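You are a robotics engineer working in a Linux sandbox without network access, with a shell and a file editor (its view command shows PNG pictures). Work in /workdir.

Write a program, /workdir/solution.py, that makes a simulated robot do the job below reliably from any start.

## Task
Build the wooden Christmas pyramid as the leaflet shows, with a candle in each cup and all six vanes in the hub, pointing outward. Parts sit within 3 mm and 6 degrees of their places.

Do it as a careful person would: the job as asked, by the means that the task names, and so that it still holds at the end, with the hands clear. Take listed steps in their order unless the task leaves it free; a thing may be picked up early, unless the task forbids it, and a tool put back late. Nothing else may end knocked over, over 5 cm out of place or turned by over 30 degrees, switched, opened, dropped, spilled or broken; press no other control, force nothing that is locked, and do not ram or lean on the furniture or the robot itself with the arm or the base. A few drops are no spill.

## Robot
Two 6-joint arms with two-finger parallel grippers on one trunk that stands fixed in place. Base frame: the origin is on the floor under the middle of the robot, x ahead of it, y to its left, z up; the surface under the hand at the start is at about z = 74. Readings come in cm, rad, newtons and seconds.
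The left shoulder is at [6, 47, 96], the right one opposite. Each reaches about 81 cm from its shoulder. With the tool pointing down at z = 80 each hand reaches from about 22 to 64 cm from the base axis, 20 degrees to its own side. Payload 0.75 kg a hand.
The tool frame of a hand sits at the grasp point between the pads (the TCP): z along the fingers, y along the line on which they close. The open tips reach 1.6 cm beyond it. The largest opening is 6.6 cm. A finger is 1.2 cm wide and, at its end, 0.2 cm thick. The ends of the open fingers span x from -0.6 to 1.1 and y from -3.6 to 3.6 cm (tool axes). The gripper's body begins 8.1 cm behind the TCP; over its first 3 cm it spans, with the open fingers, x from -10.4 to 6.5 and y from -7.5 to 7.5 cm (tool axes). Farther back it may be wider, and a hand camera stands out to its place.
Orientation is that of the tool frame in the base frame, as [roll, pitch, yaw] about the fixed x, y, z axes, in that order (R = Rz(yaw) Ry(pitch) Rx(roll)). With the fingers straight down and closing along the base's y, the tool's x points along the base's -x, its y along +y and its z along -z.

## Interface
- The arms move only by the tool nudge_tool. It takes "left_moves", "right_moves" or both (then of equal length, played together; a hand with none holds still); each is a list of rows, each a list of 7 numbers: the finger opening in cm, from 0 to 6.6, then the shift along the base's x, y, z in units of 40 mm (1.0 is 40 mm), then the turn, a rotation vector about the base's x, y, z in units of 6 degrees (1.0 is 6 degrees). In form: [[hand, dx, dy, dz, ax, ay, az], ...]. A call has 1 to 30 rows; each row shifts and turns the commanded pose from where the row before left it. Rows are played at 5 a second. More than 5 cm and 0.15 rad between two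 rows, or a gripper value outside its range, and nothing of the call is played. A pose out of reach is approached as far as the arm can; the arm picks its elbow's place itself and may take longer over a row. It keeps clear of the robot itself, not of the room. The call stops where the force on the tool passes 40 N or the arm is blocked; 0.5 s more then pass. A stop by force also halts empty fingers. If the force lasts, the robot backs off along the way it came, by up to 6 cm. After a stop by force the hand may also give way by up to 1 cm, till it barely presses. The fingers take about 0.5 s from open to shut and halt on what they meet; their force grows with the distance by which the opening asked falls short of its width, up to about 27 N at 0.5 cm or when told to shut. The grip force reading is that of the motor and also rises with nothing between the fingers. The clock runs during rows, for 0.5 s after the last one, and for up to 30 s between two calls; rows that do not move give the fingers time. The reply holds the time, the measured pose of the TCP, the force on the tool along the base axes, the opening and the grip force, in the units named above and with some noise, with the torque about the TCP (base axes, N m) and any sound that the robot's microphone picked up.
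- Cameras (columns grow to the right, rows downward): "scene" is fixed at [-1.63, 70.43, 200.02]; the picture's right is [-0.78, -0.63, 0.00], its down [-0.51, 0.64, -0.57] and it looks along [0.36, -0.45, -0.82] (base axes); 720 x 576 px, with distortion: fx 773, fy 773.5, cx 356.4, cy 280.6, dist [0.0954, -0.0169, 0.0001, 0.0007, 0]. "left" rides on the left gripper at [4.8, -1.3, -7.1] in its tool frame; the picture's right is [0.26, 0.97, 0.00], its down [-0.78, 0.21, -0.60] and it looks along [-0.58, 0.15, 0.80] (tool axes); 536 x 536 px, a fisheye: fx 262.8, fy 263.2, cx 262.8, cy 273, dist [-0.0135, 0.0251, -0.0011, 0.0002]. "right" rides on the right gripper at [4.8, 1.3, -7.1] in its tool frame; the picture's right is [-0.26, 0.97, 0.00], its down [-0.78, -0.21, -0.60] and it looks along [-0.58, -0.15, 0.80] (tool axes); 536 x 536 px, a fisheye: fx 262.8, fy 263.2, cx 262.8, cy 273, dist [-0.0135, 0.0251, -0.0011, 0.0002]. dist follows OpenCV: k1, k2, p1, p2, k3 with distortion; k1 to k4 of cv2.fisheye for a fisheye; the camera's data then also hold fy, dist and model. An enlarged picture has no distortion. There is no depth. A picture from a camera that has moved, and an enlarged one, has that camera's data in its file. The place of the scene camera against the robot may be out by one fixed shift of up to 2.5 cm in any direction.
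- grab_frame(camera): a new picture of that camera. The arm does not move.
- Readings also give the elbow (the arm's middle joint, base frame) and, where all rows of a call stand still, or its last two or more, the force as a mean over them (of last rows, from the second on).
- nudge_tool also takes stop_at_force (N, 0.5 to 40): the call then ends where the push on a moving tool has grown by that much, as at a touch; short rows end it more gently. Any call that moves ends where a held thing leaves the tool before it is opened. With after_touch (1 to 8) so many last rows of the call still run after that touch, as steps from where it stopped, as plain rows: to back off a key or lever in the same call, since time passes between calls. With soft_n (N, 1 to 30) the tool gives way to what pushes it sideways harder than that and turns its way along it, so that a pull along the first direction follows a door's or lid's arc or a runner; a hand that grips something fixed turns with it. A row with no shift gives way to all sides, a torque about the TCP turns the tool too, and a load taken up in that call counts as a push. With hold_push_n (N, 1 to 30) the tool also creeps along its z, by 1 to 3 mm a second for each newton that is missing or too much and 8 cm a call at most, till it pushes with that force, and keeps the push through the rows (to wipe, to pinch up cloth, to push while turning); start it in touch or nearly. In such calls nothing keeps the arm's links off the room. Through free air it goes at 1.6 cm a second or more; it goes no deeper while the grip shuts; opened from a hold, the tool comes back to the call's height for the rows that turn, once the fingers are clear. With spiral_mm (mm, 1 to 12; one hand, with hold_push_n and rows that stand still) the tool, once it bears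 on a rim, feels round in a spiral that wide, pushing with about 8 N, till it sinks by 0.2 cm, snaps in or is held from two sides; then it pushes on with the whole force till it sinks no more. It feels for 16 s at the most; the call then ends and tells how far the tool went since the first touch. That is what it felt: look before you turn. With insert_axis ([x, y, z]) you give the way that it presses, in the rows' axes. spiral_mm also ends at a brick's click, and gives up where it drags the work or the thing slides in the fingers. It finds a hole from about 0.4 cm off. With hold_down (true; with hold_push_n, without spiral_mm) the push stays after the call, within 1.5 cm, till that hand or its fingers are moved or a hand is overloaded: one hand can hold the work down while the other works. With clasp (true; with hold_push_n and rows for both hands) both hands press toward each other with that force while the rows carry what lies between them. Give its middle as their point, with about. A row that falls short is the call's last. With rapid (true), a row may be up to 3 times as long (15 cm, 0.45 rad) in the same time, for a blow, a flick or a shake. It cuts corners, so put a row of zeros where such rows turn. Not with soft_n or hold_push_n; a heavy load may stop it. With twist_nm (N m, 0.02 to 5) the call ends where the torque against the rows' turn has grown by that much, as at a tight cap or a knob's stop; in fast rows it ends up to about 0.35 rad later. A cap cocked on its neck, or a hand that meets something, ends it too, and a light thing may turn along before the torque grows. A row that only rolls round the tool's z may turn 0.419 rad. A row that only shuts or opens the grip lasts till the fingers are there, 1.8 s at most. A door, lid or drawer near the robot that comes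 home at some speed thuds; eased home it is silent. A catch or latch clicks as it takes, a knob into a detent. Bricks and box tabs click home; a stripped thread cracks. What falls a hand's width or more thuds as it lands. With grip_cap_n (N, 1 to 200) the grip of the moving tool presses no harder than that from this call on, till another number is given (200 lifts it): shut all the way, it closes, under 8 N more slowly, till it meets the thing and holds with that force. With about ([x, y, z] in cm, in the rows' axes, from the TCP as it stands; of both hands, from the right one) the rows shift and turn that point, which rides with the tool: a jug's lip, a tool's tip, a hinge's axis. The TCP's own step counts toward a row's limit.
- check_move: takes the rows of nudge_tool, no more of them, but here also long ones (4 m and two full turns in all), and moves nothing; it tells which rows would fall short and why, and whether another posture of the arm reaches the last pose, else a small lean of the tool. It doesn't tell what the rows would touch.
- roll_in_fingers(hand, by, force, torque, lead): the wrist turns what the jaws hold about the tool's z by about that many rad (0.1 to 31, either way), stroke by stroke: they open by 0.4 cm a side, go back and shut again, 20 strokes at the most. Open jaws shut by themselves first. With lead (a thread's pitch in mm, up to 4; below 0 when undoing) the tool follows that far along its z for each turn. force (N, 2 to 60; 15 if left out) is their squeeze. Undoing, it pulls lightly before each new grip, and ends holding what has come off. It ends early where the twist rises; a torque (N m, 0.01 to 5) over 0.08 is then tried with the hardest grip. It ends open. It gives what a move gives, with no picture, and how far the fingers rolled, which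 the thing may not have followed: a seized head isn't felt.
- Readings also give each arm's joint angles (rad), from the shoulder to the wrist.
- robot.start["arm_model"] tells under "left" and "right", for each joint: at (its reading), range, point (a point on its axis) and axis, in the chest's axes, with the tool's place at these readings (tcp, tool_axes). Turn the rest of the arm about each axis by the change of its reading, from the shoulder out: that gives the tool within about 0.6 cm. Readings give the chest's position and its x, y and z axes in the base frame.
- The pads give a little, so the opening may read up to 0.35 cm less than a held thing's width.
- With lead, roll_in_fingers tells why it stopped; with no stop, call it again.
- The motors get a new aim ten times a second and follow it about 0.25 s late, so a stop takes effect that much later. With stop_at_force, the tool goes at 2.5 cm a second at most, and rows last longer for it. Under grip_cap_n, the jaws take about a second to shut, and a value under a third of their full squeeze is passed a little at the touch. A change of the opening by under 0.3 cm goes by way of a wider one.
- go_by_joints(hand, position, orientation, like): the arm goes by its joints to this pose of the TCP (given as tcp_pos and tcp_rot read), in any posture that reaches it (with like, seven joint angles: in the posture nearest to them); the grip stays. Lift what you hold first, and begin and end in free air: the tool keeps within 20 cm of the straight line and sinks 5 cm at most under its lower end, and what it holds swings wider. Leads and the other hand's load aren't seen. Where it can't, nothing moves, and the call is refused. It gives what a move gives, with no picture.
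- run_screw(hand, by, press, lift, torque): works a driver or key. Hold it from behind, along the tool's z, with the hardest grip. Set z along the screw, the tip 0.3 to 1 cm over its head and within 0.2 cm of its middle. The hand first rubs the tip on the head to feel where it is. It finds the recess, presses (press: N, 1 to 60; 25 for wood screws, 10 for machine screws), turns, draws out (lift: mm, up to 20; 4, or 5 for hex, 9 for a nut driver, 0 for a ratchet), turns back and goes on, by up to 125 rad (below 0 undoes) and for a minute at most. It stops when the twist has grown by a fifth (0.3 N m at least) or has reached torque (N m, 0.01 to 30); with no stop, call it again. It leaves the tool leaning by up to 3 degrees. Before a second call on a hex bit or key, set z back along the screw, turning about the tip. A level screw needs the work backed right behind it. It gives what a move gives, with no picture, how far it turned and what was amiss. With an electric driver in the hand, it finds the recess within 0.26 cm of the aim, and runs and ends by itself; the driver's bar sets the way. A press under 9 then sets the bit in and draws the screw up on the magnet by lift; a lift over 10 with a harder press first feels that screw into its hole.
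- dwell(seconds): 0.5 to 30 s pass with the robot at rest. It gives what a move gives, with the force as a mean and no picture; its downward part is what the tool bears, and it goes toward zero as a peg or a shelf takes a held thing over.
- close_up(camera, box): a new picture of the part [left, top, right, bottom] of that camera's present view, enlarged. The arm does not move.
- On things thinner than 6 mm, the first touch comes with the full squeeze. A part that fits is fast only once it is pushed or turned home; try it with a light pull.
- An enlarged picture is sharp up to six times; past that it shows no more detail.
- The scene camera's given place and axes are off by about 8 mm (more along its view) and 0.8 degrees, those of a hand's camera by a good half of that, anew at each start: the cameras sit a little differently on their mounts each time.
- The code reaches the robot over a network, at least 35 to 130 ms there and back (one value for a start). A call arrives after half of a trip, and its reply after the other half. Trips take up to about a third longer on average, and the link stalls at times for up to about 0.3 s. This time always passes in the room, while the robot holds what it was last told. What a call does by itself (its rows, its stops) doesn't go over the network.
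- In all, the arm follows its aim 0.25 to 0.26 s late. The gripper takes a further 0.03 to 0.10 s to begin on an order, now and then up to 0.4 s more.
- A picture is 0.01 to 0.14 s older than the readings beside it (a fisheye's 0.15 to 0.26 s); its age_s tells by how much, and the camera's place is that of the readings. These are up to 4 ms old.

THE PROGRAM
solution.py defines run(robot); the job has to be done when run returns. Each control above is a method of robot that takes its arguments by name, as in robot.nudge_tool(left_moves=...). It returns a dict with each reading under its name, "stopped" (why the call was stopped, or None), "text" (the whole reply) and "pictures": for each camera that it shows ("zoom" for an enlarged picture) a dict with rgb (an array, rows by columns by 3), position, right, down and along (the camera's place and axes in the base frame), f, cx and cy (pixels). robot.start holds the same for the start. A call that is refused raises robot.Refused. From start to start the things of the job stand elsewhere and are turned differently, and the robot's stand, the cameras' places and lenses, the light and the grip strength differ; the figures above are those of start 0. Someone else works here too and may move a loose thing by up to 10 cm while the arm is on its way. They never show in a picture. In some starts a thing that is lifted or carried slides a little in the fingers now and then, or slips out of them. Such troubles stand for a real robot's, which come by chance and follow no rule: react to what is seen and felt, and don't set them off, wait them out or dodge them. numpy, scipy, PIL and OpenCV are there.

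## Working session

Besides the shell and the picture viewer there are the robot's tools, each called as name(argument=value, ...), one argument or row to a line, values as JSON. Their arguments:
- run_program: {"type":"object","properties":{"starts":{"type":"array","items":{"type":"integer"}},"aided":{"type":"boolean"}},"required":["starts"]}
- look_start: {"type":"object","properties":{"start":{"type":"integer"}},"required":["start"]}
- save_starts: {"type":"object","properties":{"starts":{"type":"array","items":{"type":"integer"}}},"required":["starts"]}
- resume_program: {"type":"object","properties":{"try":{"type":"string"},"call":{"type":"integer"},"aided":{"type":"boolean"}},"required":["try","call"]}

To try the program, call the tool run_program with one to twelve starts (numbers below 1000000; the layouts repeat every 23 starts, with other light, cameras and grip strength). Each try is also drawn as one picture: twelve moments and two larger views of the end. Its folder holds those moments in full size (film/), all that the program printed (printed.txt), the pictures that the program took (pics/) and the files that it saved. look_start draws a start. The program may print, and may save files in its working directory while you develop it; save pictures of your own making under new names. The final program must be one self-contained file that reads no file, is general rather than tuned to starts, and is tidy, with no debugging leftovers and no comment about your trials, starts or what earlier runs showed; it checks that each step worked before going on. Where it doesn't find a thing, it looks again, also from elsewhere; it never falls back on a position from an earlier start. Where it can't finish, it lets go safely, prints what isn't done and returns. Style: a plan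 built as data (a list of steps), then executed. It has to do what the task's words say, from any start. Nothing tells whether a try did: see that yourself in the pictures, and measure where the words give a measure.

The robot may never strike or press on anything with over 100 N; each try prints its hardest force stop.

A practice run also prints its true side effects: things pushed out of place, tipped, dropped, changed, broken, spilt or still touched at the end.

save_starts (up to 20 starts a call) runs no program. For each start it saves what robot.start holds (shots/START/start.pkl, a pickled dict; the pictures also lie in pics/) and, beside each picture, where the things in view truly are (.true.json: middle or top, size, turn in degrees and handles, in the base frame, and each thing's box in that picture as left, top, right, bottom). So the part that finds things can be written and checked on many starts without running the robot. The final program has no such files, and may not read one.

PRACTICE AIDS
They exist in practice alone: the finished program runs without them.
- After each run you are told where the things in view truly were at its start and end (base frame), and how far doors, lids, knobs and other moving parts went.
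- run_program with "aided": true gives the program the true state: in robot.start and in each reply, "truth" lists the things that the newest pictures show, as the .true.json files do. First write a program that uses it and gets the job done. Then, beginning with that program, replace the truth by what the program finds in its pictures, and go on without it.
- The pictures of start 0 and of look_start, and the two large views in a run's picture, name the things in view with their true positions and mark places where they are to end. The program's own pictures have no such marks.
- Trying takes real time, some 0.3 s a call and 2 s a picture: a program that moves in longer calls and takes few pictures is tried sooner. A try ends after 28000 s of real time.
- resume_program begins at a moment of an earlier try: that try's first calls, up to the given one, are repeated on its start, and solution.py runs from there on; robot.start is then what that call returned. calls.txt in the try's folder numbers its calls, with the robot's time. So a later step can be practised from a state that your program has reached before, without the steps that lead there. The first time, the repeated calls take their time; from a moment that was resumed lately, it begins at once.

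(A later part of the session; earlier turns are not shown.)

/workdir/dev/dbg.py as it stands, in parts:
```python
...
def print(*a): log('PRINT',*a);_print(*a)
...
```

run_program(
  starts=[207,208,209,210,211,212,213,214,215,216,217,218],
)

```text
start 207: the program ran to its end; ended at 1383 s after 962 calls; force stops 0; side effects: none; picture: runs/033_start207/film.png
truly, at the start (base frame, cm): pyramid base middle [51.9, 6.3, 83.0], turned -102.0 degrees; small red candle middle [35.3, 35.8, 78.1], turned -97.0 degrees; small red candle middle [34.8, 31.8, 78.1], turned -97.0 degrees; small red candle middle [34.3, 27.9, 78.1], turned -97.0 degrees; small red candle middle [33.8, 23.9, 78.1], turned -97.0 degrees; carousel spindle middle [43.1, 35.7, 83.4], turned -73.0 degrees; turned fir middle [60.2, 24.9, 78.0], turned -69.0 degrees; red crossbar middle [69.0, 39.8, 74.6], turned 152.0 degrees; fan hub middle [55.5, -17.7, 76.6], turned -89.0 degrees; fan vane middle [41.2, -11.1, 76.6], turned -2.0 degrees; fan vane middle [41.1, -16.1, 76.6], turned -2.0 degrees; fan vane middle [58.9, -28.5, 75.0], turned 35.0 degrees; fan vane middle [31.7, -28.4, 75.9], turned -62.0 degrees; fan vane middle [47.2, -30.5, 75.0], turned -23.0 degrees; fan vane middle [46.9, -46.0, 75.0], turned 50.0 degrees; candle block middle [34.6, 29.9, 75.0], turned -97.0 degrees
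truly, at the end (base frame, cm): pyramid base middle [44.0, 6.2, 83.0], turned -102.0 degrees; small red candle middle [39.0, 13.9, 79.8], turned -102.0 degrees; small red candle middle [36.3, 1.2, 79.8], turned -177.0 degrees; small red candle middle [51.8, 11.2, 79.8], turned 93.0 degrees; small red candle middle [49.1, -1.5, 79.8], turned 94.0 degrees; carousel spindle middle [44.1, 6.2, 86.1], turned 2.0 degrees; turned fir middle [44.1, 6.2, 82.6], turned -41.0 degrees; red crossbar middle [44.1, 6.3, 91.1], turned 78.0 degrees; fan hub middle [44.1, 6.2, 95.8], turned 120.0 degrees; fan vane middle [40.2, -0.3, 95.5], turned -120.0 degrees; fan vane middle [36.5, 6.3, 95.5], turned 180.0 degrees; fan vane middle [51.7, 6.2, 95.5], turned 0.0 degrees; fan vane middle [40.5, 12.9, 95.5], turned 117.0 degrees; fan vane middle [47.9, -0.3, 95.5], turned -60.0 degrees; fan vane middle [48.0, 12.7, 95.5], turned 59.0 degrees; candle block middle [34.6, 29.8, 75.0], turned -97.0 degrees
Setback: the base is not where it was
The pyramid is built.

start 208: the program ran to its end; ended at 1707 s after 1224 calls; force stops 0; side effects: none; picture: runs/033_start208/film.png
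truly, at the start (base frame, cm): pyramid base middle [52.9, 11.3, 83.0], turned -167.0 degrees; small red candle middle [32.8, 41.7, 78.1], turned -74.0 degrees; small red candle middle [33.9, 37.8, 78.1], turned -74.0 degrees; small red candle middle [35.0, 34.0, 78.1], turned -74.0 degrees; small red candle middle [36.1, 30.1, 78.1], turned -74.0 degrees; carousel spindle middle [50.3, 43.9, 84.4], turned -89.0 degrees; turned fir middle [63.3, 30.7, 78.0], turned -76.0 degrees; red crossbar middle [67.5, 45.6, 74.6], turned -149.0 degrees; fan hub middle [64.5, -9.1, 76.6], turned -3.0 degrees; fan vane middle [46.8, -11.7, 75.0], turned 90.0 degrees; fan vane middle [34.2, 18.9, 75.0], turned -110.0 degrees; fan vane middle [32.7, -32.8, 75.0], turned -101.0 degrees; fan vane middle [35.8, -6.6, 76.0], turned -96.0 degrees; fan vane middle [57.1, -21.1, 75.0], turned -178.0 degrees; fan vane middle [43.2, -34.5, 75.3], turned 85.0 degrees; candle block middle [34.5, 35.9, 75.0], turned -74.0 degrees
truly, at the end (base frame, cm): pyramid base middle [53.9, 17.3, 83.0], turned -168.0 degrees; small red candle middle [59.0, 25.0, 79.8], turned -154.0 degrees; small red candle middle [61.7, 12.3, 79.8], turned -3.0 degrees; small red candle middle [49.0, 9.6, 79.8], turned -169.0 degrees; small red candle middle [46.2, 22.3, 79.8], turned 10.0 degrees; carousel spindle middle [53.9, 17.3, 86.1], turned -115.0 degrees; turned fir middle [53.9, 17.4, 82.6], turned -128.0 degrees; red crossbar middle [54.0, 17.3, 91.1], turned -168.0 degrees; fan hub middle [53.9, 17.4, 95.8], turned 170.0 degrees; fan vane middle [61.4, 16.0, 95.5], turned -10.0 degrees; fan vane middle [49.0, 11.6, 95.5], turned -131.0 degrees; fan vane middle [51.6, 24.6, 95.5], turned 108.0 degrees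; fan vane middle [46.5, 18.8, 95.5], turned 170.0 degrees; fan vane middle [56.5, 10.3, 95.5], turned -70.0 degrees; fan vane middle [58.9, 23.1, 95.5], turned 49.0 degrees; candle block middle [34.6, 35.8, 75.0], turned -75.0 degrees
Setback: the base is not where it was
The pyramid is built.

start 209: the program ran to its end; ended at 1922 s after 1234 calls; force stops 0; side effects: none; picture: runs/033_start209/film.png
truly, at the start (base frame, cm): pyramid base middle [57.2, 16.5, 83.0], turned -87.0 degrees; small red candle middle [41.2, 44.8, 78.1], turned -81.0 degrees; small red candle middle [41.9, 40.8, 78.1], turned -81.0 degrees; small red candle middle [42.5, 36.9, 78.1], turned -81.0 degrees; small red candle middle [43.1, 32.9, 78.1], turned -81.0 degrees; carousel spindle middle [55.9, 59.5, 83.4], turned -160.0 degrees; turned fir middle [60.1, 36.7, 78.0], turned -21.0 degrees; red crossbar middle [75.9, 36.8, 74.6], turned -91.0 degrees; fan hub middle [68.2, -13.3, 76.6], turned -43.0 degrees; fan vane middle [36.6, -15.3, 75.0], turned -100.0 degrees; fan vane middle [52.0, -1.0, 75.0], turned -51.0 degrees; fan vane middle [38.6, 13.2, 75.0], turned 95.0 degrees; fan vane middle [52.5, -33.1, 75.0], turned -124.0 degrees; fan vane middle [54.3, -14.0, 75.0], turned -97.0 degrees; fan vane middle [45.8, -23.8, 76.6], turned 0.0 degrees; vane block middle [41.6, -11.3, 75.3], turned -90.0 degrees
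truly, at the end (base frame, cm): pyramid base middle [54.4, 17.8, 83.0], turned -83.0 degrees; small red candle middle [61.6, 12.1, 79.8], turned -53.0 degrees; small red candle middle [60.0, 25.1, 79.8], turned 7.0 degrees; small red candle middle [48.7, 10.6, 79.8], turned -98.0 degrees; small red candle middle [47.1, 23.5, 79.8], turned -97.0 degrees; carousel spindle middle [54.3, 17.8, 86.1], turned 116.0 degrees; turned fir middle [54.4, 17.7, 82.6], turned 16.0 degrees; red crossbar middle [54.4, 17.8, 91.1], turned -83.0 degrees; fan hub middle [54.3, 17.8, 95.8], turned -121.0 degrees; fan vane middle [50.8, 24.5, 95.5], turned 116.0 degrees; fan vane middle [58.3, 24.3, 95.5], turned 58.0 degrees; fan vane middle [50.4, 11.3, 95.5], turned -121.0 degrees; fan vane middle [58.0, 11.2, 95.5], turned -61.0 degrees; fan vane middle [61.9, 17.6, 95.5], turned -1.0 degrees; fan vane middle [46.7, 18.0, 95.5], turned 179.0 degrees; candle block middle [42.1, 38.8, 75.0], turned -81.0 degrees
The pyramid is built.

start 210: the program ran to its end; ended at 1914 s after 1375 calls; force stops 0; side effects: none; picture: runs/033_start210/film.png
truly, at the start (base frame, cm): pyramid base middle [59.5, 11.7, 83.0], turned -103.0 degrees; small red candle middle [39.1, 44.3, 78.1], turned -95.0 degrees; small red candle middle [38.8, 40.3, 78.1], turned -95.0 degrees; small red candle middle [38.5, 36.3, 78.1], turned -95.0 degrees; small red candle middle [38.2, 32.3, 78.1], turned -95.0 degrees; carousel spindle middle [49.9, 52.9, 83.9], turned -22.0 degrees; turned fir middle [41.2, 9.0, 78.0], turned -88.0 degrees; red crossbar middle [57.0, 30.5, 74.6], turned -18.0 degrees; fan hub middle [58.3, -21.9, 76.6], turned -70.0 degrees; fan vane middle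 [56.2, -13.3, 75.0], turned 174.0 degrees; fan vane middle [44.5, -5.6, 76.6], turned 0.0 degrees; fan vane middle [44.4, -10.6, 76.6], turned 0.0 degrees; fan vane middle [48.2, -25.4, 75.0], turned -83.0 degrees; fan vane middle [60.7, -35.7, 75.0], turned -52.0 degrees; fan vane middle [47.0, -43.7, 75.0], turned -124.0 degrees; vane block middle [40.2, -13.1, 75.3], turned -90.0 degrees
truly, at the end (base frame, cm): pyramid base middle [56.2, 12.0, 83.0], turned -111.0 degrees; small red candle middle [59.9, 3.6, 79.8], turned 111.0 degrees; small red candle middle [64.6, 15.7, 79.8], turned -81.0 degrees; small red candle middle [52.4, 20.4, 79.8], turned -83.0 degrees; small red candle middle [47.7, 8.2, 79.8], turned -83.0 degrees; carousel spindle middle [56.2, 12.0, 86.1], turned -114.0 degrees; turned fir middle [56.2, 12.0, 82.6], turned -4.0 degrees; red crossbar middle [56.2, 11.9, 91.1], turned -111.0 degrees; fan hub middle [56.2, 12.0, 95.8], turned -74.0 degrees; fan vane middle [51.1, 6.4, 95.5], turned -132.0 degrees; fan vane middle [48.8, 13.6, 95.5], turned 169.0 degrees; fan vane middle [54.1, 19.3, 95.5], turned 106.0 degrees; fan vane middle [58.3, 4.7, 95.5], turned -74.0 degrees; fan vane middle [61.4, 17.5, 95.5], turned 47.0 degrees; fan vane middle [63.6, 10.2, 95.5], turned -14.0 degrees; candle block middle [38.8, 38.4, 75.0], turned -94.0 degrees
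Setback: the jaws missed the vane
The pyramid is built.

start 211: the program ran to its end; ended at 1711 s after 1211 calls; force stops 0; side effects: none; picture: runs/033_start211/film.png
truly, at the start (base frame, cm): pyramid base middle [48.3, 2.4, 83.0], turned -90.0 degrees; small red candle middle [39.4, 40.8, 78.1], turned -96.0 degrees; small red candle middle [39.0, 36.9, 78.1], turned -96.0 degrees; small red candle middle [38.5, 32.9, 78.1], turned -96.0 degrees; small red candle middle [38.1, 28.9, 78.1], turned -96.0 degrees; carousel spindle middle [57.7, 42.9, 83.9], turned -80.0 degrees; turned fir middle [48.1, 21.7, 78.0], turned 7.0 degrees; red crossbar middle [58.7, 24.7, 74.6], turned 110.0 degrees; fan hub middle [61.0, -15.7, 76.6], turned -171.0 degrees; fan vane middle [31.4, 16.3, 75.0], turned -130.0 degrees; fan vane middle [32.3, -9.2, 76.0], turned 98.0 degrees; fan vane middle [32.4, -49.7, 75.0], turned 138.0 degrees; fan vane middle [48.0, -27.1, 75.0], turned -11.0 degrees; fan vane middle [33.5, -24.0, 76.6], turned -4.0 degrees; fan vane middle [49.8, -43.6, 75.0], turned -31.0 degrees; vane block middle [29.9, -16.2, 75.3], turned -94.0 degrees
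truly, at the end (base frame, cm): pyramid base middle [48.3, 2.4, 83.0], turned -90.0 degrees; small red candle middle [41.8, 8.9, 79.8], turned -166.0 degrees; small red candle middle [54.9, -4.1, 79.8], turned -179.0 degrees; small red candle middle [41.9, -4.2, 79.8], turned 75.0 degrees; small red candle middle [54.8, 8.9, 79.8], turned 1.0 degrees; carousel spindle middle [48.4, 2.4, 86.1], turned -51.0 degrees; turned fir middle [48.4, 2.4, 82.6], turned 128.0 degrees; red crossbar middle [48.4, 2.4, 91.1], turned 90.0 degrees; fan hub middle [48.4, 2.4, 95.8], turned 88.0 degrees; fan vane middle [41.9, 6.3, 95.5], turned 151.0 degrees; fan vane middle [48.3, -5.2, 95.5], turned -90.0 degrees; fan vane middle [48.6, 10.0, 95.5], turned 88.0 degrees; fan vane middle [54.8, -1.5, 95.5], turned -31.0 degrees; fan vane middle [41.7, -1.2, 95.5], turned -152.0 degrees; fan vane middle [55.1, 6.0, 95.5], turned 28.0 degrees; candle block middle [38.8, 34.9, 75.0], turned -97.0 degrees
The pyramid is built.

start 212: the program ran to its end; ended at 2087 s after 1387 calls; force stops 0; side effects: none; picture: runs/033_start212/film.png
truly, at the start (base frame, cm): pyramid base middle [54.5, 0.4, 83.0], turned 19.0 degrees; small red candle middle [34.6, 28.9, 78.1], turned -84.0 degrees; small red candle middle [35.0, 25.0, 78.1], turned -84.0 degrees; small red candle middle [35.4, 21.0, 78.1], turned -84.0 degrees; small red candle middle [35.9, 17.0, 78.1], turned -84.0 degrees; carousel spindle middle [49.2, 41.6, 83.9], turned 66.0 degrees; turned fir middle [55.5, 20.8, 78.0], turned 65.0 degrees; red crossbar middle [70.9, 22.7, 74.6], turned -8.0 degrees; fan hub middle [46.5, -22.9, 76.6], turned 96.0 degrees; fan vane middle [33.3, -4.3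, 75.0], turned 46.0 degrees; fan vane middle [59.8, -32.2, 75.0], turned -105.0 degrees; fan vane middle [31.6, -40.2, 75.0], turned -112.0 degrees; fan vane middle [41.2, -31.5, 76.6], turned 0.0 degrees; fan vane middle [31.1, -26.7, 75.0], turned 75.0 degrees; fan vane middle [57.7, -42.9, 75.0], turned -23.0 degrees; candle block middle [35.2, 23.0, 75.0], turned -84.0 degrees
truly, at the end (base frame, cm): pyramid base middle [57.2, -6.6, 83.0], turned 19.0 degrees; small red candle middle [48.9, -2.6, 79.8], turned 79.0 degrees; small red candle middle [65.5, -10.6, 79.8], turned 95.0 degrees; small red candle middle [53.1, -14.9, 79.8], turned -71.0 degrees; small red candle middle [61.3, 1.6, 79.8], turned 153.0 degrees; carousel spindle middle [57.2, -6.6, 86.1], turned 111.0 degrees; turned fir middle [57.2, -6.7, 82.6], turned 68.0 degrees; red crossbar middle [57.2, -6.6, 91.1], turned -161.0 degrees; fan hub middle [57.2, -6.6, 95.8], turned 135.0 degrees; fan vane middle [55.3, -13.9, 95.5], turned -104.0 degrees; fan vane middle [64.5, -4.6, 95.5], turned 15.0 degrees; fan vane middle [51.8, -1.3, 95.5], turned 135.0 degrees; fan vane middle [49.9, -8.6, 95.5], turned -165.0 degrees; fan vane middle [59.2, 0.7, 95.5], turned 74.0 degrees; fan vane middle [62.6, -11.9, 95.5], turned -45.0 degrees; vane block middle [37.3, -29.1, 75.3], turned -89.0 degrees
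Setback: the base is not where it was
Setback: the vane does not go in
Setback: the vane is not where it was
The pyramid is built.

start 213: the program ran to its end; ended at 1590 s after 1131 calls; force stops 0; side effects: none; picture: runs/033_start213/film.png
truly, at the start (base frame, cm): pyramid base middle [50.9, 13.4, 83.0], turned -78.0 degrees; small red candle middle [28.8, 43.2, 78.1], turned -73.0 degrees; small red candle middle [30.0, 39.4, 78.1], turned -73.0 degrees; small red candle middle [31.1, 35.6, 78.1], turned -73.0 degrees; small red candle middle [32.3, 31.7, 78.1], turned -73.0 degrees; carousel spindle middle [58.3, 59.3, 83.9], turned -169.0 degrees; turned fir middle [51.3, 36.7, 78.0], turned 22.0 degrees; red crossbar middle [64.0, 45.9, 74.6], turned 0.0 degrees; fan hub middle [49.9, -11.6, 76.6], turned -66.0 degrees; fan vane middle [29.1, 13.1, 75.0], turned -164.0 degrees; fan vane middle [36.2, -6.5, 76.6], turned 0.0 degrees; fan vane middle [36.2, -11.5, 76.6], turned 0.0 degrees; fan vane middle [27.9, -31.7, 75.0], turned -95.0 degrees; fan vane middle [36.2, -21.5, 76.6], turned 0.0 degrees; fan vane middle [51.6, -25.7, 75.0], turned -7.0 degrees; vane block middle [32.0, -14.0, 75.3], turned -90.0 degrees
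truly, at the end (base frame, cm): pyramid base middle [50.9, 13.4, 83.0], turned -78.0 degrees; small red candle middle [56.0, 21.1, 79.8], turned 28.0 degrees; small red candle middle [58.6, 8.3, 79.8], turned -64.0 degrees; small red candle middle [45.8, 5.6, 79.8], turned -34.0 degrees; small red candle middle [43.3, 18.4, 79.8], turned -170.0 degrees; carousel spindle middle [50.9, 13.3, 86.1], turned 129.0 degrees; turned fir middle [50.9, 13.3, 82.6], turned -8.0 degrees; red crossbar middle [51.0, 13.3, 91.1], turned -78.0 degrees; fan hub middle [50.9, 13.4, 95.8], turned 103.0 degrees; fan vane middle [52.6, 6.0, 95.5], turned -77.0 degrees; fan vane middle [43.7, 15.6, 95.5], turned 163.0 degrees; fan vane middle [56.5, 18.5, 95.5], turned 42.0 degrees; fan vane middle [58.2, 11.1, 95.5], turned -17.0 degrees; fan vane middle [49.4, 20.8, 95.5], turned 101.0 degrees; fan vane middle [45.4, 8.1, 95.5], turned -137.0 degrees; candle block middle [30.8, 37.5, 75.0], turned -74.0 degrees
The pyramid is built.

start 214: the program ran to its end; ended at 1876 s after 1298 calls; force stops 0; side effects: none; picture: runs/033_start214/film.png
truly, at the start (base frame, cm): pyramid base middle [55.8, 2.8, 83.0], turned -89.0 degrees; small red candle middle [33.7, 35.2, 78.1], turned -78.0 degrees; small red candle middle [34.5, 31.3, 78.1], turned -78.0 degrees; small red candle middle [35.4, 27.4, 78.1], turned -78.0 degrees; small red candle middle [36.3, 23.5, 78.1], turned -78.0 degrees; carousel spindle middle [49.2, 41.8, 83.9], turned 141.0 degrees; turned fir middle [32.1, 9.8, 78.0], turned -159.0 degrees; red crossbar middle [65.3, 31.5, 74.6], turned -134.0 degrees; fan hub middle [58.2, -18.2, 76.6], turned -53.0 degrees; fan vane middle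 [35.0, -7.7, 75.0], turned 133.0 degrees; fan vane middle [44.4, -19.7, 75.0], turned 97.0 degrees; fan vane middle [43.0, -49.1, 75.0], turned -2.0 degrees; fan vane middle [41.2, -31.5, 76.6], turned 0.0 degrees; fan vane middle [62.8, -33.8, 75.0], turned 109.0 degrees; fan vane middle [37.5, -43.3, 76.0], turned 0.0 degrees; vane block middle [37.0, -29.0, 75.3], turned -90.0 degrees
truly, at the end (base frame, cm): pyramid base middle [52.9, 2.4, 83.0], turned -102.0 degrees; small red candle middle [47.8, 10.1, 79.8], turned -41.0 degrees; small red candle middle [57.9, -5.2, 79.8], turned -42.0 degrees; small red candle middle [60.5, 7.5, 79.8], turned -72.0 degrees; small red candle middle [45.2, -2.7, 79.8], turned 104.0 degrees; carousel spindle middle [52.9, 2.5, 86.1], turned 12.0 degrees; turned fir middle [52.9, 2.5, 82.6], turned -18.0 degrees; red crossbar middle [52.9, 2.4, 91.1], turned 78.0 degrees; fan hub middle [52.9, 2.5, 95.8], turned 125.0 degrees; fan vane middle [56.1, 9.4, 95.5], turned 65.0 degrees; fan vane middle [49.7, -4.4, 95.5], turned -114.0 degrees; fan vane middle [60.4, 3.1, 95.5], turned 5.0 degrees; fan vane middle [48.5, 8.7, 95.5], turned 125.0 degrees; fan vane middle [57.2, -3.7, 95.5], turned -55.0 degrees; fan vane middle [45.3, 1.7, 95.5], turned -173.0 degrees; candle block middle [35.2, 29.4, 75.0], turned -78.0 degrees
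The pyramid is built.

start 215: the program ran to its end; ended at 1715 s after 1198 calls; force stops 0; side effects: none; picture: runs/033_start215/film.png
truly, at the start (base frame, cm): pyramid base middle [51.1, -3.3, 83.0], turned 90.0 degrees; small red candle middle [27.9, 29.2, 78.1], turned -78.0 degrees; small red candle middle [28.8, 25.3, 78.1], turned -78.0 degrees; small red candle middle [29.7, 21.4, 78.1], turned -78.0 degrees; small red candle middle [30.5, 17.5, 78.1], turned -78.0 degrees; carousel spindle middle [38.2, 24.6, 83.4], turned 103.0 degrees; turned fir middle [30.6, -2.9, 78.0], turned 42.0 degrees; red crossbar middle [58.3, 24.1, 74.6], turned 53.0 degrees; fan hub middle [57.5, -26.9, 76.6], turned -75.0 degrees; fan vane middle [41.7, -20.1, 75.0], turned -177.0 degrees; fan vane middle [30.7, -13.6, 75.0], turned 177.0 degrees; fan vane middle [26.3, -34.9, 75.0], turned 86.0 degrees; fan vane middle [45.4, -29.6, 75.0], turned -13.0 degrees; fan vane middle [48.8, -41.0, 75.0], turned -10.0 degrees; fan vane middle [34.7, -44.8, 75.3], turned 93.0 degrees; spindle block middle [42.5, 15.9, 75.0], turned -88.0 degrees
truly, at the end (base frame, cm): pyramid base middle [51.1, -3.3, 83.0], turned 90.0 degrees; small red candle middle [44.6, -9.8, 79.8], turned -13.0 degrees; small red candle middle [57.7, -9.8, 79.8], turned -123.0 degrees; small red candle middle [57.7, 3.2, 79.8], turned 105.0 degrees; small red candle middle [44.6, 3.3, 79.8], turned -75.0 degrees; carousel spindle middle [51.1, -3.3, 86.1], turned -27.0 degrees; turned fir middle [51.2, -3.3, 82.6], turned -58.0 degrees; red crossbar middle [51.2, -3.3, 91.1], turned -90.0 degrees; fan hub middle [51.2, -3.3, 95.8], turned -173.0 degrees; fan vane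 middle [48.4, -10.4, 95.5], turned -111.0 degrees; fan vane middle [54.1, 3.7, 95.5], turned 67.0 degrees; fan vane middle [43.6, -4.3, 95.5], turned -173.0 degrees; fan vane middle [58.7, -2.4, 95.5], turned 7.0 degrees; fan vane middle [55.8, -9.3, 95.5], turned -52.0 degrees; fan vane middle [46.6, 2.7, 95.5], turned 127.0 degrees; vane block middle [32.0, -34.0, 75.3], turned -90.0 degrees
The pyramid is built.

start 216: the program ran to its end; ended at 1788 s after 1233 calls; force stops 0; side effects: none; picture: runs/033_start216/film.png
truly, at the start (base frame, cm): pyramid base middle [54.2, -1.1, 83.0], turned 174.0 degrees; small red candle middle [33.9, 25.2, 78.1], turned -84.0 degrees; small red candle middle [34.3, 21.2, 78.1], turned -84.0 degrees; small red candle middle [34.8, 17.3, 78.1], turned -84.0 degrees; small red candle middle [35.2, 13.3, 78.1], turned -84.0 degrees; carousel spindle middle [47.8, 43.6, 83.9], turned 152.0 degrees; turned fir middle [32.7, 34.2, 78.0], turned -80.0 degrees; red crossbar middle [69.9, 21.2, 74.6], turned -103.0 degrees; fan hub middle [62.8, -20.8, 76.6], turned -88.0 degrees; fan vane middle [34.3, 1.9, 75.0], turned 137.0 degrees; fan vane middle [49.8, -21.1, 75.0], turned 102.0 degrees; fan vane middle [56.6, -48.7, 75.0], turned -13.0 degrees; fan vane middle [63.5, -36.1, 75.0], turned -51.0 degrees; fan vane middle [39.8, -31.9, 76.6], turned 10.0 degrees; fan vane middle [40.7, -36.8, 76.6], turned 10.0 degrees; vane block middle [34.3, -25.3, 75.3], turned -80.0 degrees
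truly, at the end (base frame, cm): pyramid base middle [54.2, -1.2, 83.0], turned 174.0 degrees; small red candle middle [48.5, 6.0, 79.8], turned -127.0 degrees; small red candle middle [61.4, 4.6, 79.8], turned 129.0 degrees; small red candle middle [47.1, -7.0, 79.8], turned -172.0 degrees; small red candle middle [60.0, -8.3, 79.8], turned -110.0 degrees; carousel spindle middle [54.2, -1.2, 86.1], turned -25.0 degrees; turned fir middle [54.2, -1.2, 82.6], turned -16.0 degrees; red crossbar middle [54.3, -1.2, 91.1], turned 174.0 degrees; fan hub middle [54.2, -1.2, 95.8], turned -80.0 degrees; fan vane middle [61.4, -3.7, 95.5], turned -19.0 degrees; fan vane middle [55.7, -8.7, 95.5], turned -77.0 degrees; fan vane middle [48.4, -6.1, 95.5], turned -140.0 degrees; fan vane middle [47.1, 1.3, 95.5], turned 160.0 degrees; fan vane middle [52.8, 6.2, 95.5], turned 100.0 degrees; fan vane middle [60.0, 3.7, 95.5], turned 40.0 degrees; vane block middle [34.4, -25.2, 75.3], turned -79.0 degrees
The pyramid is built.

start 217: the program ran to its end; ended at 1826 s after 1285 calls; force stops 0; side effects: none; picture: runs/033_start217/film.png
truly, at the start (base frame, cm): pyramid base middle [54.8, 9.0, 83.0], turned -90.0 degrees; small red candle middle [36.2, 43.8, 78.1], turned -92.0 degrees; small red candle middle [36.0, 39.8, 78.1], turned -92.0 degrees; small red candle middle [35.8, 35.8, 78.1], turned -92.0 degrees; small red candle middle [35.7, 31.8, 78.1], turned -92.0 degrees; carousel spindle middle [35.4, 55.7, 83.9], turned -81.0 degrees; turned fir middle [38.4, 24.0, 78.0], turned -42.0 degrees; red crossbar middle [54.4, 30.0, 74.6], turned -18.0 degrees; fan hub middle [60.0, -13.9, 76.6], turned 137.0 degrees; fan vane middle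 [32.2, -4.8, 75.0], turned -99.0 degrees; fan vane middle [37.6, 7.6, 75.0], turned -47.0 degrees; fan vane middle [41.9, -18.5, 76.6], turned 0.0 degrees; fan vane middle [54.0, -36.6, 75.0], turned -110.0 degrees; fan vane middle [41.8, -28.5, 76.6], turned 0.0 degrees; fan vane middle [30.6, -28.5, 75.0], turned 79.0 degrees; candle block middle [35.9, 37.8, 75.0], turned -92.0 degrees
truly, at the end (base frame, cm): pyramid base middle [54.8, 9.0, 83.0], turned -90.0 degrees; small red candle middle [48.3, 15.4, 79.8], turned -163.0 degrees; small red candle middle [61.4, 2.6, 79.8], turned -62.0 degrees; small red candle middle [48.4, 2.5, 79.8], turned -60.0 degrees; small red candle middle [61.3, 15.6, 79.8], turned 135.0 degrees; carousel spindle middle [54.8, 9.0, 86.1], turned 14.0 degrees; turned fir middle [54.9, 9.0, 82.6], turned -138.0 degrees; red crossbar middle [54.9, 9.0, 91.1], turned 90.0 degrees; fan hub middle [54.8, 9.0, 95.8], turned -156.0 degrees; fan vane middle [61.8, 12.0, 95.5], turned 22.0 degrees; fan vane middle [60.9, 4.6, 95.5], turned -36.0 degrees; fan vane middle [48.7, 13.5, 95.5], turned 144.0 degrees; fan vane middle [54.0, 1.5, 95.5], turned -96.0 degrees; fan vane middle [55.7, 16.6, 95.5], turned 82.0 degrees; fan vane middle [47.9, 6.0, 95.5], turned -156.0 degrees; candle block middle [36.1, 37.8, 75.0], turned -93.0 degrees
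The pyramid is built.

start 218: the program ran to its end; ended at 1772 s after 1213 calls; force stops 0; side effects: none; picture: runs/033_start218/film.png
truly, at the start (base frame, cm): pyramid base middle [52.4, 0.5, 83.0], turned -93.0 degrees; small red candle middle [34.1, 32.6, 78.1], turned -96.0 degrees; small red candle middle [33.7, 28.6, 78.1], turned -96.0 degrees; small red candle middle [33.3, 24.7, 78.1], turned -96.0 degrees; small red candle middle [32.9, 20.7, 78.1], turned -96.0 degrees; carousel spindle middle [51.5, 20.4, 83.4], turned -130.0 degrees; turned fir middle [31.7, 10.7, 78.0], turned 111.0 degrees; red crossbar middle [64.7, 22.0, 74.6], turned -109.0 degrees; fan hub middle [57.9, -35.0, 76.6], turned -163.0 degrees; fan vane middle [43.2, -19.2, 76.6], turned -1.0 degrees; fan vane middle [33.6, -13.1, 75.0], turned -172.0 degrees; fan vane middle [62.0, -19.8, 75.0], turned 106.0 degrees; fan vane middle [47.3, -33.5, 75.0], turned -97.0 degrees; fan vane middle [33.5, -26.5, 75.0], turned -104.0 degrees; fan vane middle [39.1, -45.7, 76.1], turned 67.0 degrees; candle block middle [33.5, 26.7, 75.0], turned -96.0 degrees
truly, at the end (base frame, cm): pyramid base middle [49.7, -3.7, 83.0], turned -87.0 degrees; small red candle middle [42.9, 2.5, 79.8], turned -57.0 degrees; small red candle middle [55.9, 3.1, 79.8], turned 125.0 degrees; small red candle middle [56.5, -9.9, 79.8], turned -28.0 degrees; small red candle middle [43.5, -10.6, 79.8], turned 92.0 degrees; carousel spindle middle [49.7, -3.7, 86.1], turned -51.0 degrees; turned fir middle [49.7, -3.7, 82.6], turned 26.0 degrees; red crossbar middle [49.8, -3.7, 91.1], turned -87.0 degrees; fan hub middle [49.7, -3.7, 95.8], turned 107.0 degrees; fan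 vane middle [44.6, -9.4, 95.5], turned -131.0 degrees; fan vane middle [47.5, 3.5, 95.5], turned 106.0 degrees; fan vane middle [57.1, -5.4, 95.5], turned -13.0 degrees; fan vane middle [54.8, 1.8, 95.5], turned 47.0 degrees; fan vane middle [51.9, -11.0, 95.5], turned -73.0 degrees; fan vane middle [42.3, -1.9, 95.5], turned 165.0 degrees; vane block middle [38.9, -31.6, 75.3], turned -91.0 degrees
Setback: no free way for the left arm
The pyramid is built.
```

```bash
cd /workdir; cat > /tmp/m1.py <<'E'
import numpy as np
D={207:(44.1,6.2,120,[(40.2,-.3,-120),(36.5,6.3,180),(51.7,6.2,0),(40.5,12.9,117),(47.9,-.3,-60),(48,12.7,59)]),
208:(53.9,17.4,170,[(61.4,16,-10),(49,11.6,-131),(51.6,24.6,108),(46.5,18.8,170),(56.5,10.3,-70),(58.9,23.1,49)]),
209:(54.3,17.8,-121,[(50.8,24.5,116),(58.3,24.3,58),(50.4,11.3,-121),(58,11.2,-61),(61.9,17.6,-1),(46.7,18,179)]),
210:(56.2,12,-74,[(51.1,6.4,-132),(48.8,13.6,169),(54.1,19.3,106),(58.3,4.7,-74),(61.4,17.5,47),(63.6,10.2,-14)]),
211:(48.4,2.4,88,[(41.9,6.3,151),(48.3,-5.2,-90),(48.6,10,88),(54.8,-1.5,-31),(41.7,-1.2,-152),(55.1,6,28)]),
212:(57.2,-6.6,135,[(55.3,-13.9,-104),(64.5,-4.6,15),(51.8,-1.3,135),(49.9,-8.6,-165),(59.2,.7,74),(62.6,-11.9,-45)]),
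213:(50.9,13.4,103,[(52.6,6,-77),(43.7,15.6,163),(56.5,18.5,42),(58.2,11.1,-17),(49.4,20.8,101),(45.4,8.1,-137)]),
214:(52.9,2.5,125,[(56.1,9.4,65),(49.7,-4.4,-114),(60.4,3.1,5),(48.5,8.7,125),(57.2,-3.7,-55),(45.3,1.7,-173)]),
215:(51.2,-3.3,-173,[(48.4,-10.4,-111),(54.1,3.7,67),(43.6,-4.3,-173),(58.7,-2.4,7),(55.8,-9.3,-52),(46.6,2.7,127)]),
216:(54.2,-1.2,-80,[(61.4,-3.7,-19),(55.7,-8.7,-77),(48.4,-6.1,-140),(47.1,1.3,160),(52.8,6.2,100),(60,3.7,40)]),
217:(54.8,9,-156,[(61.8,12,22),(60.9,4.6,-36),(48.7,13.5,144),(54,1.5,-96),(55.7,16.6,82),(47.9,6,-156)]),
218:(49.7,-3.7,107,[(44.6,-9.4,-131),(47.5,3.5,106),(57.1,-5.4,-13),(54.8,1.8,47),(51.9,-11,-73),(42.3,-1.9,165)])}
def show(D):
  for s,(x,y,a,V) in D.items():
    o=[]
    for vx,vy,va in V:
        k=round((va-a)/60);t=np.radians(a+60*k);o.append('%.1fmm/%+d'%(10*np.hypot(vx-x-7.58*np.cos(t),vy-y-7.58*np.sin(t)),va-a-60*k))
    print(s,*o)
if __name__=='__main__': show(D)
E
python3 /tmp/m1.py
```

```text
207 1.3mm/+0 1.0mm/+0 0.2mm/+0 2.3mm/-3 0.7mm/+0 1.3mm/-1
208 0.9mm/+0 0.3mm/-1 3.0mm/-2 1.1mm/+0 0.2mm/+0 1.7mm/-1
209 1.9mm/-3 1.0mm/-1 0.0mm/+0 0.4mm/+0 0.7mm/+0 0.7mm/+0
210 2.2mm/+2 2.4mm/+3 0.2mm/+0 0.2mm/+0 0.8mm/+1 0.6mm/+0
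211 1.4mm/+3 1.7mm/+2 0.7mm/+0 1.2mm/+1 0.4mm/+0 0.4mm/+0
212 0.7mm/+1 0.4mm/+0 0.7mm/+0 0.4mm/+0 0.4mm/-1 0.7mm/+0
213 0.2mm/+0 0.5mm/+0 0.9mm/-1 1.0mm/+0 2.1mm/-2 1.4mm/+0
214 0.3mm/+0 0.3mm/+1 0.8mm/+0 0.5mm/+0 0.5mm/+0 1.5mm/+2
215 2.0mm/+2 0.7mm/+0 1.1mm/+0 0.3mm/+0 0.7mm/+1 0.7mm/+0
216 1.2mm/+1 1.9mm/+3 0.3mm/+0 1.0mm/+0 1.1mm/+0 0.3mm/+0
217 1.1mm/-2 0.6mm/+0 0.6mm/+0 0.4mm/+0 1.2mm/-2 0.9mm/+0
218 1.7mm/+2 0.5mm/-1 0.2mm/+0 0.8mm/+0 0.5mm/+0 1.0mm/-2
```

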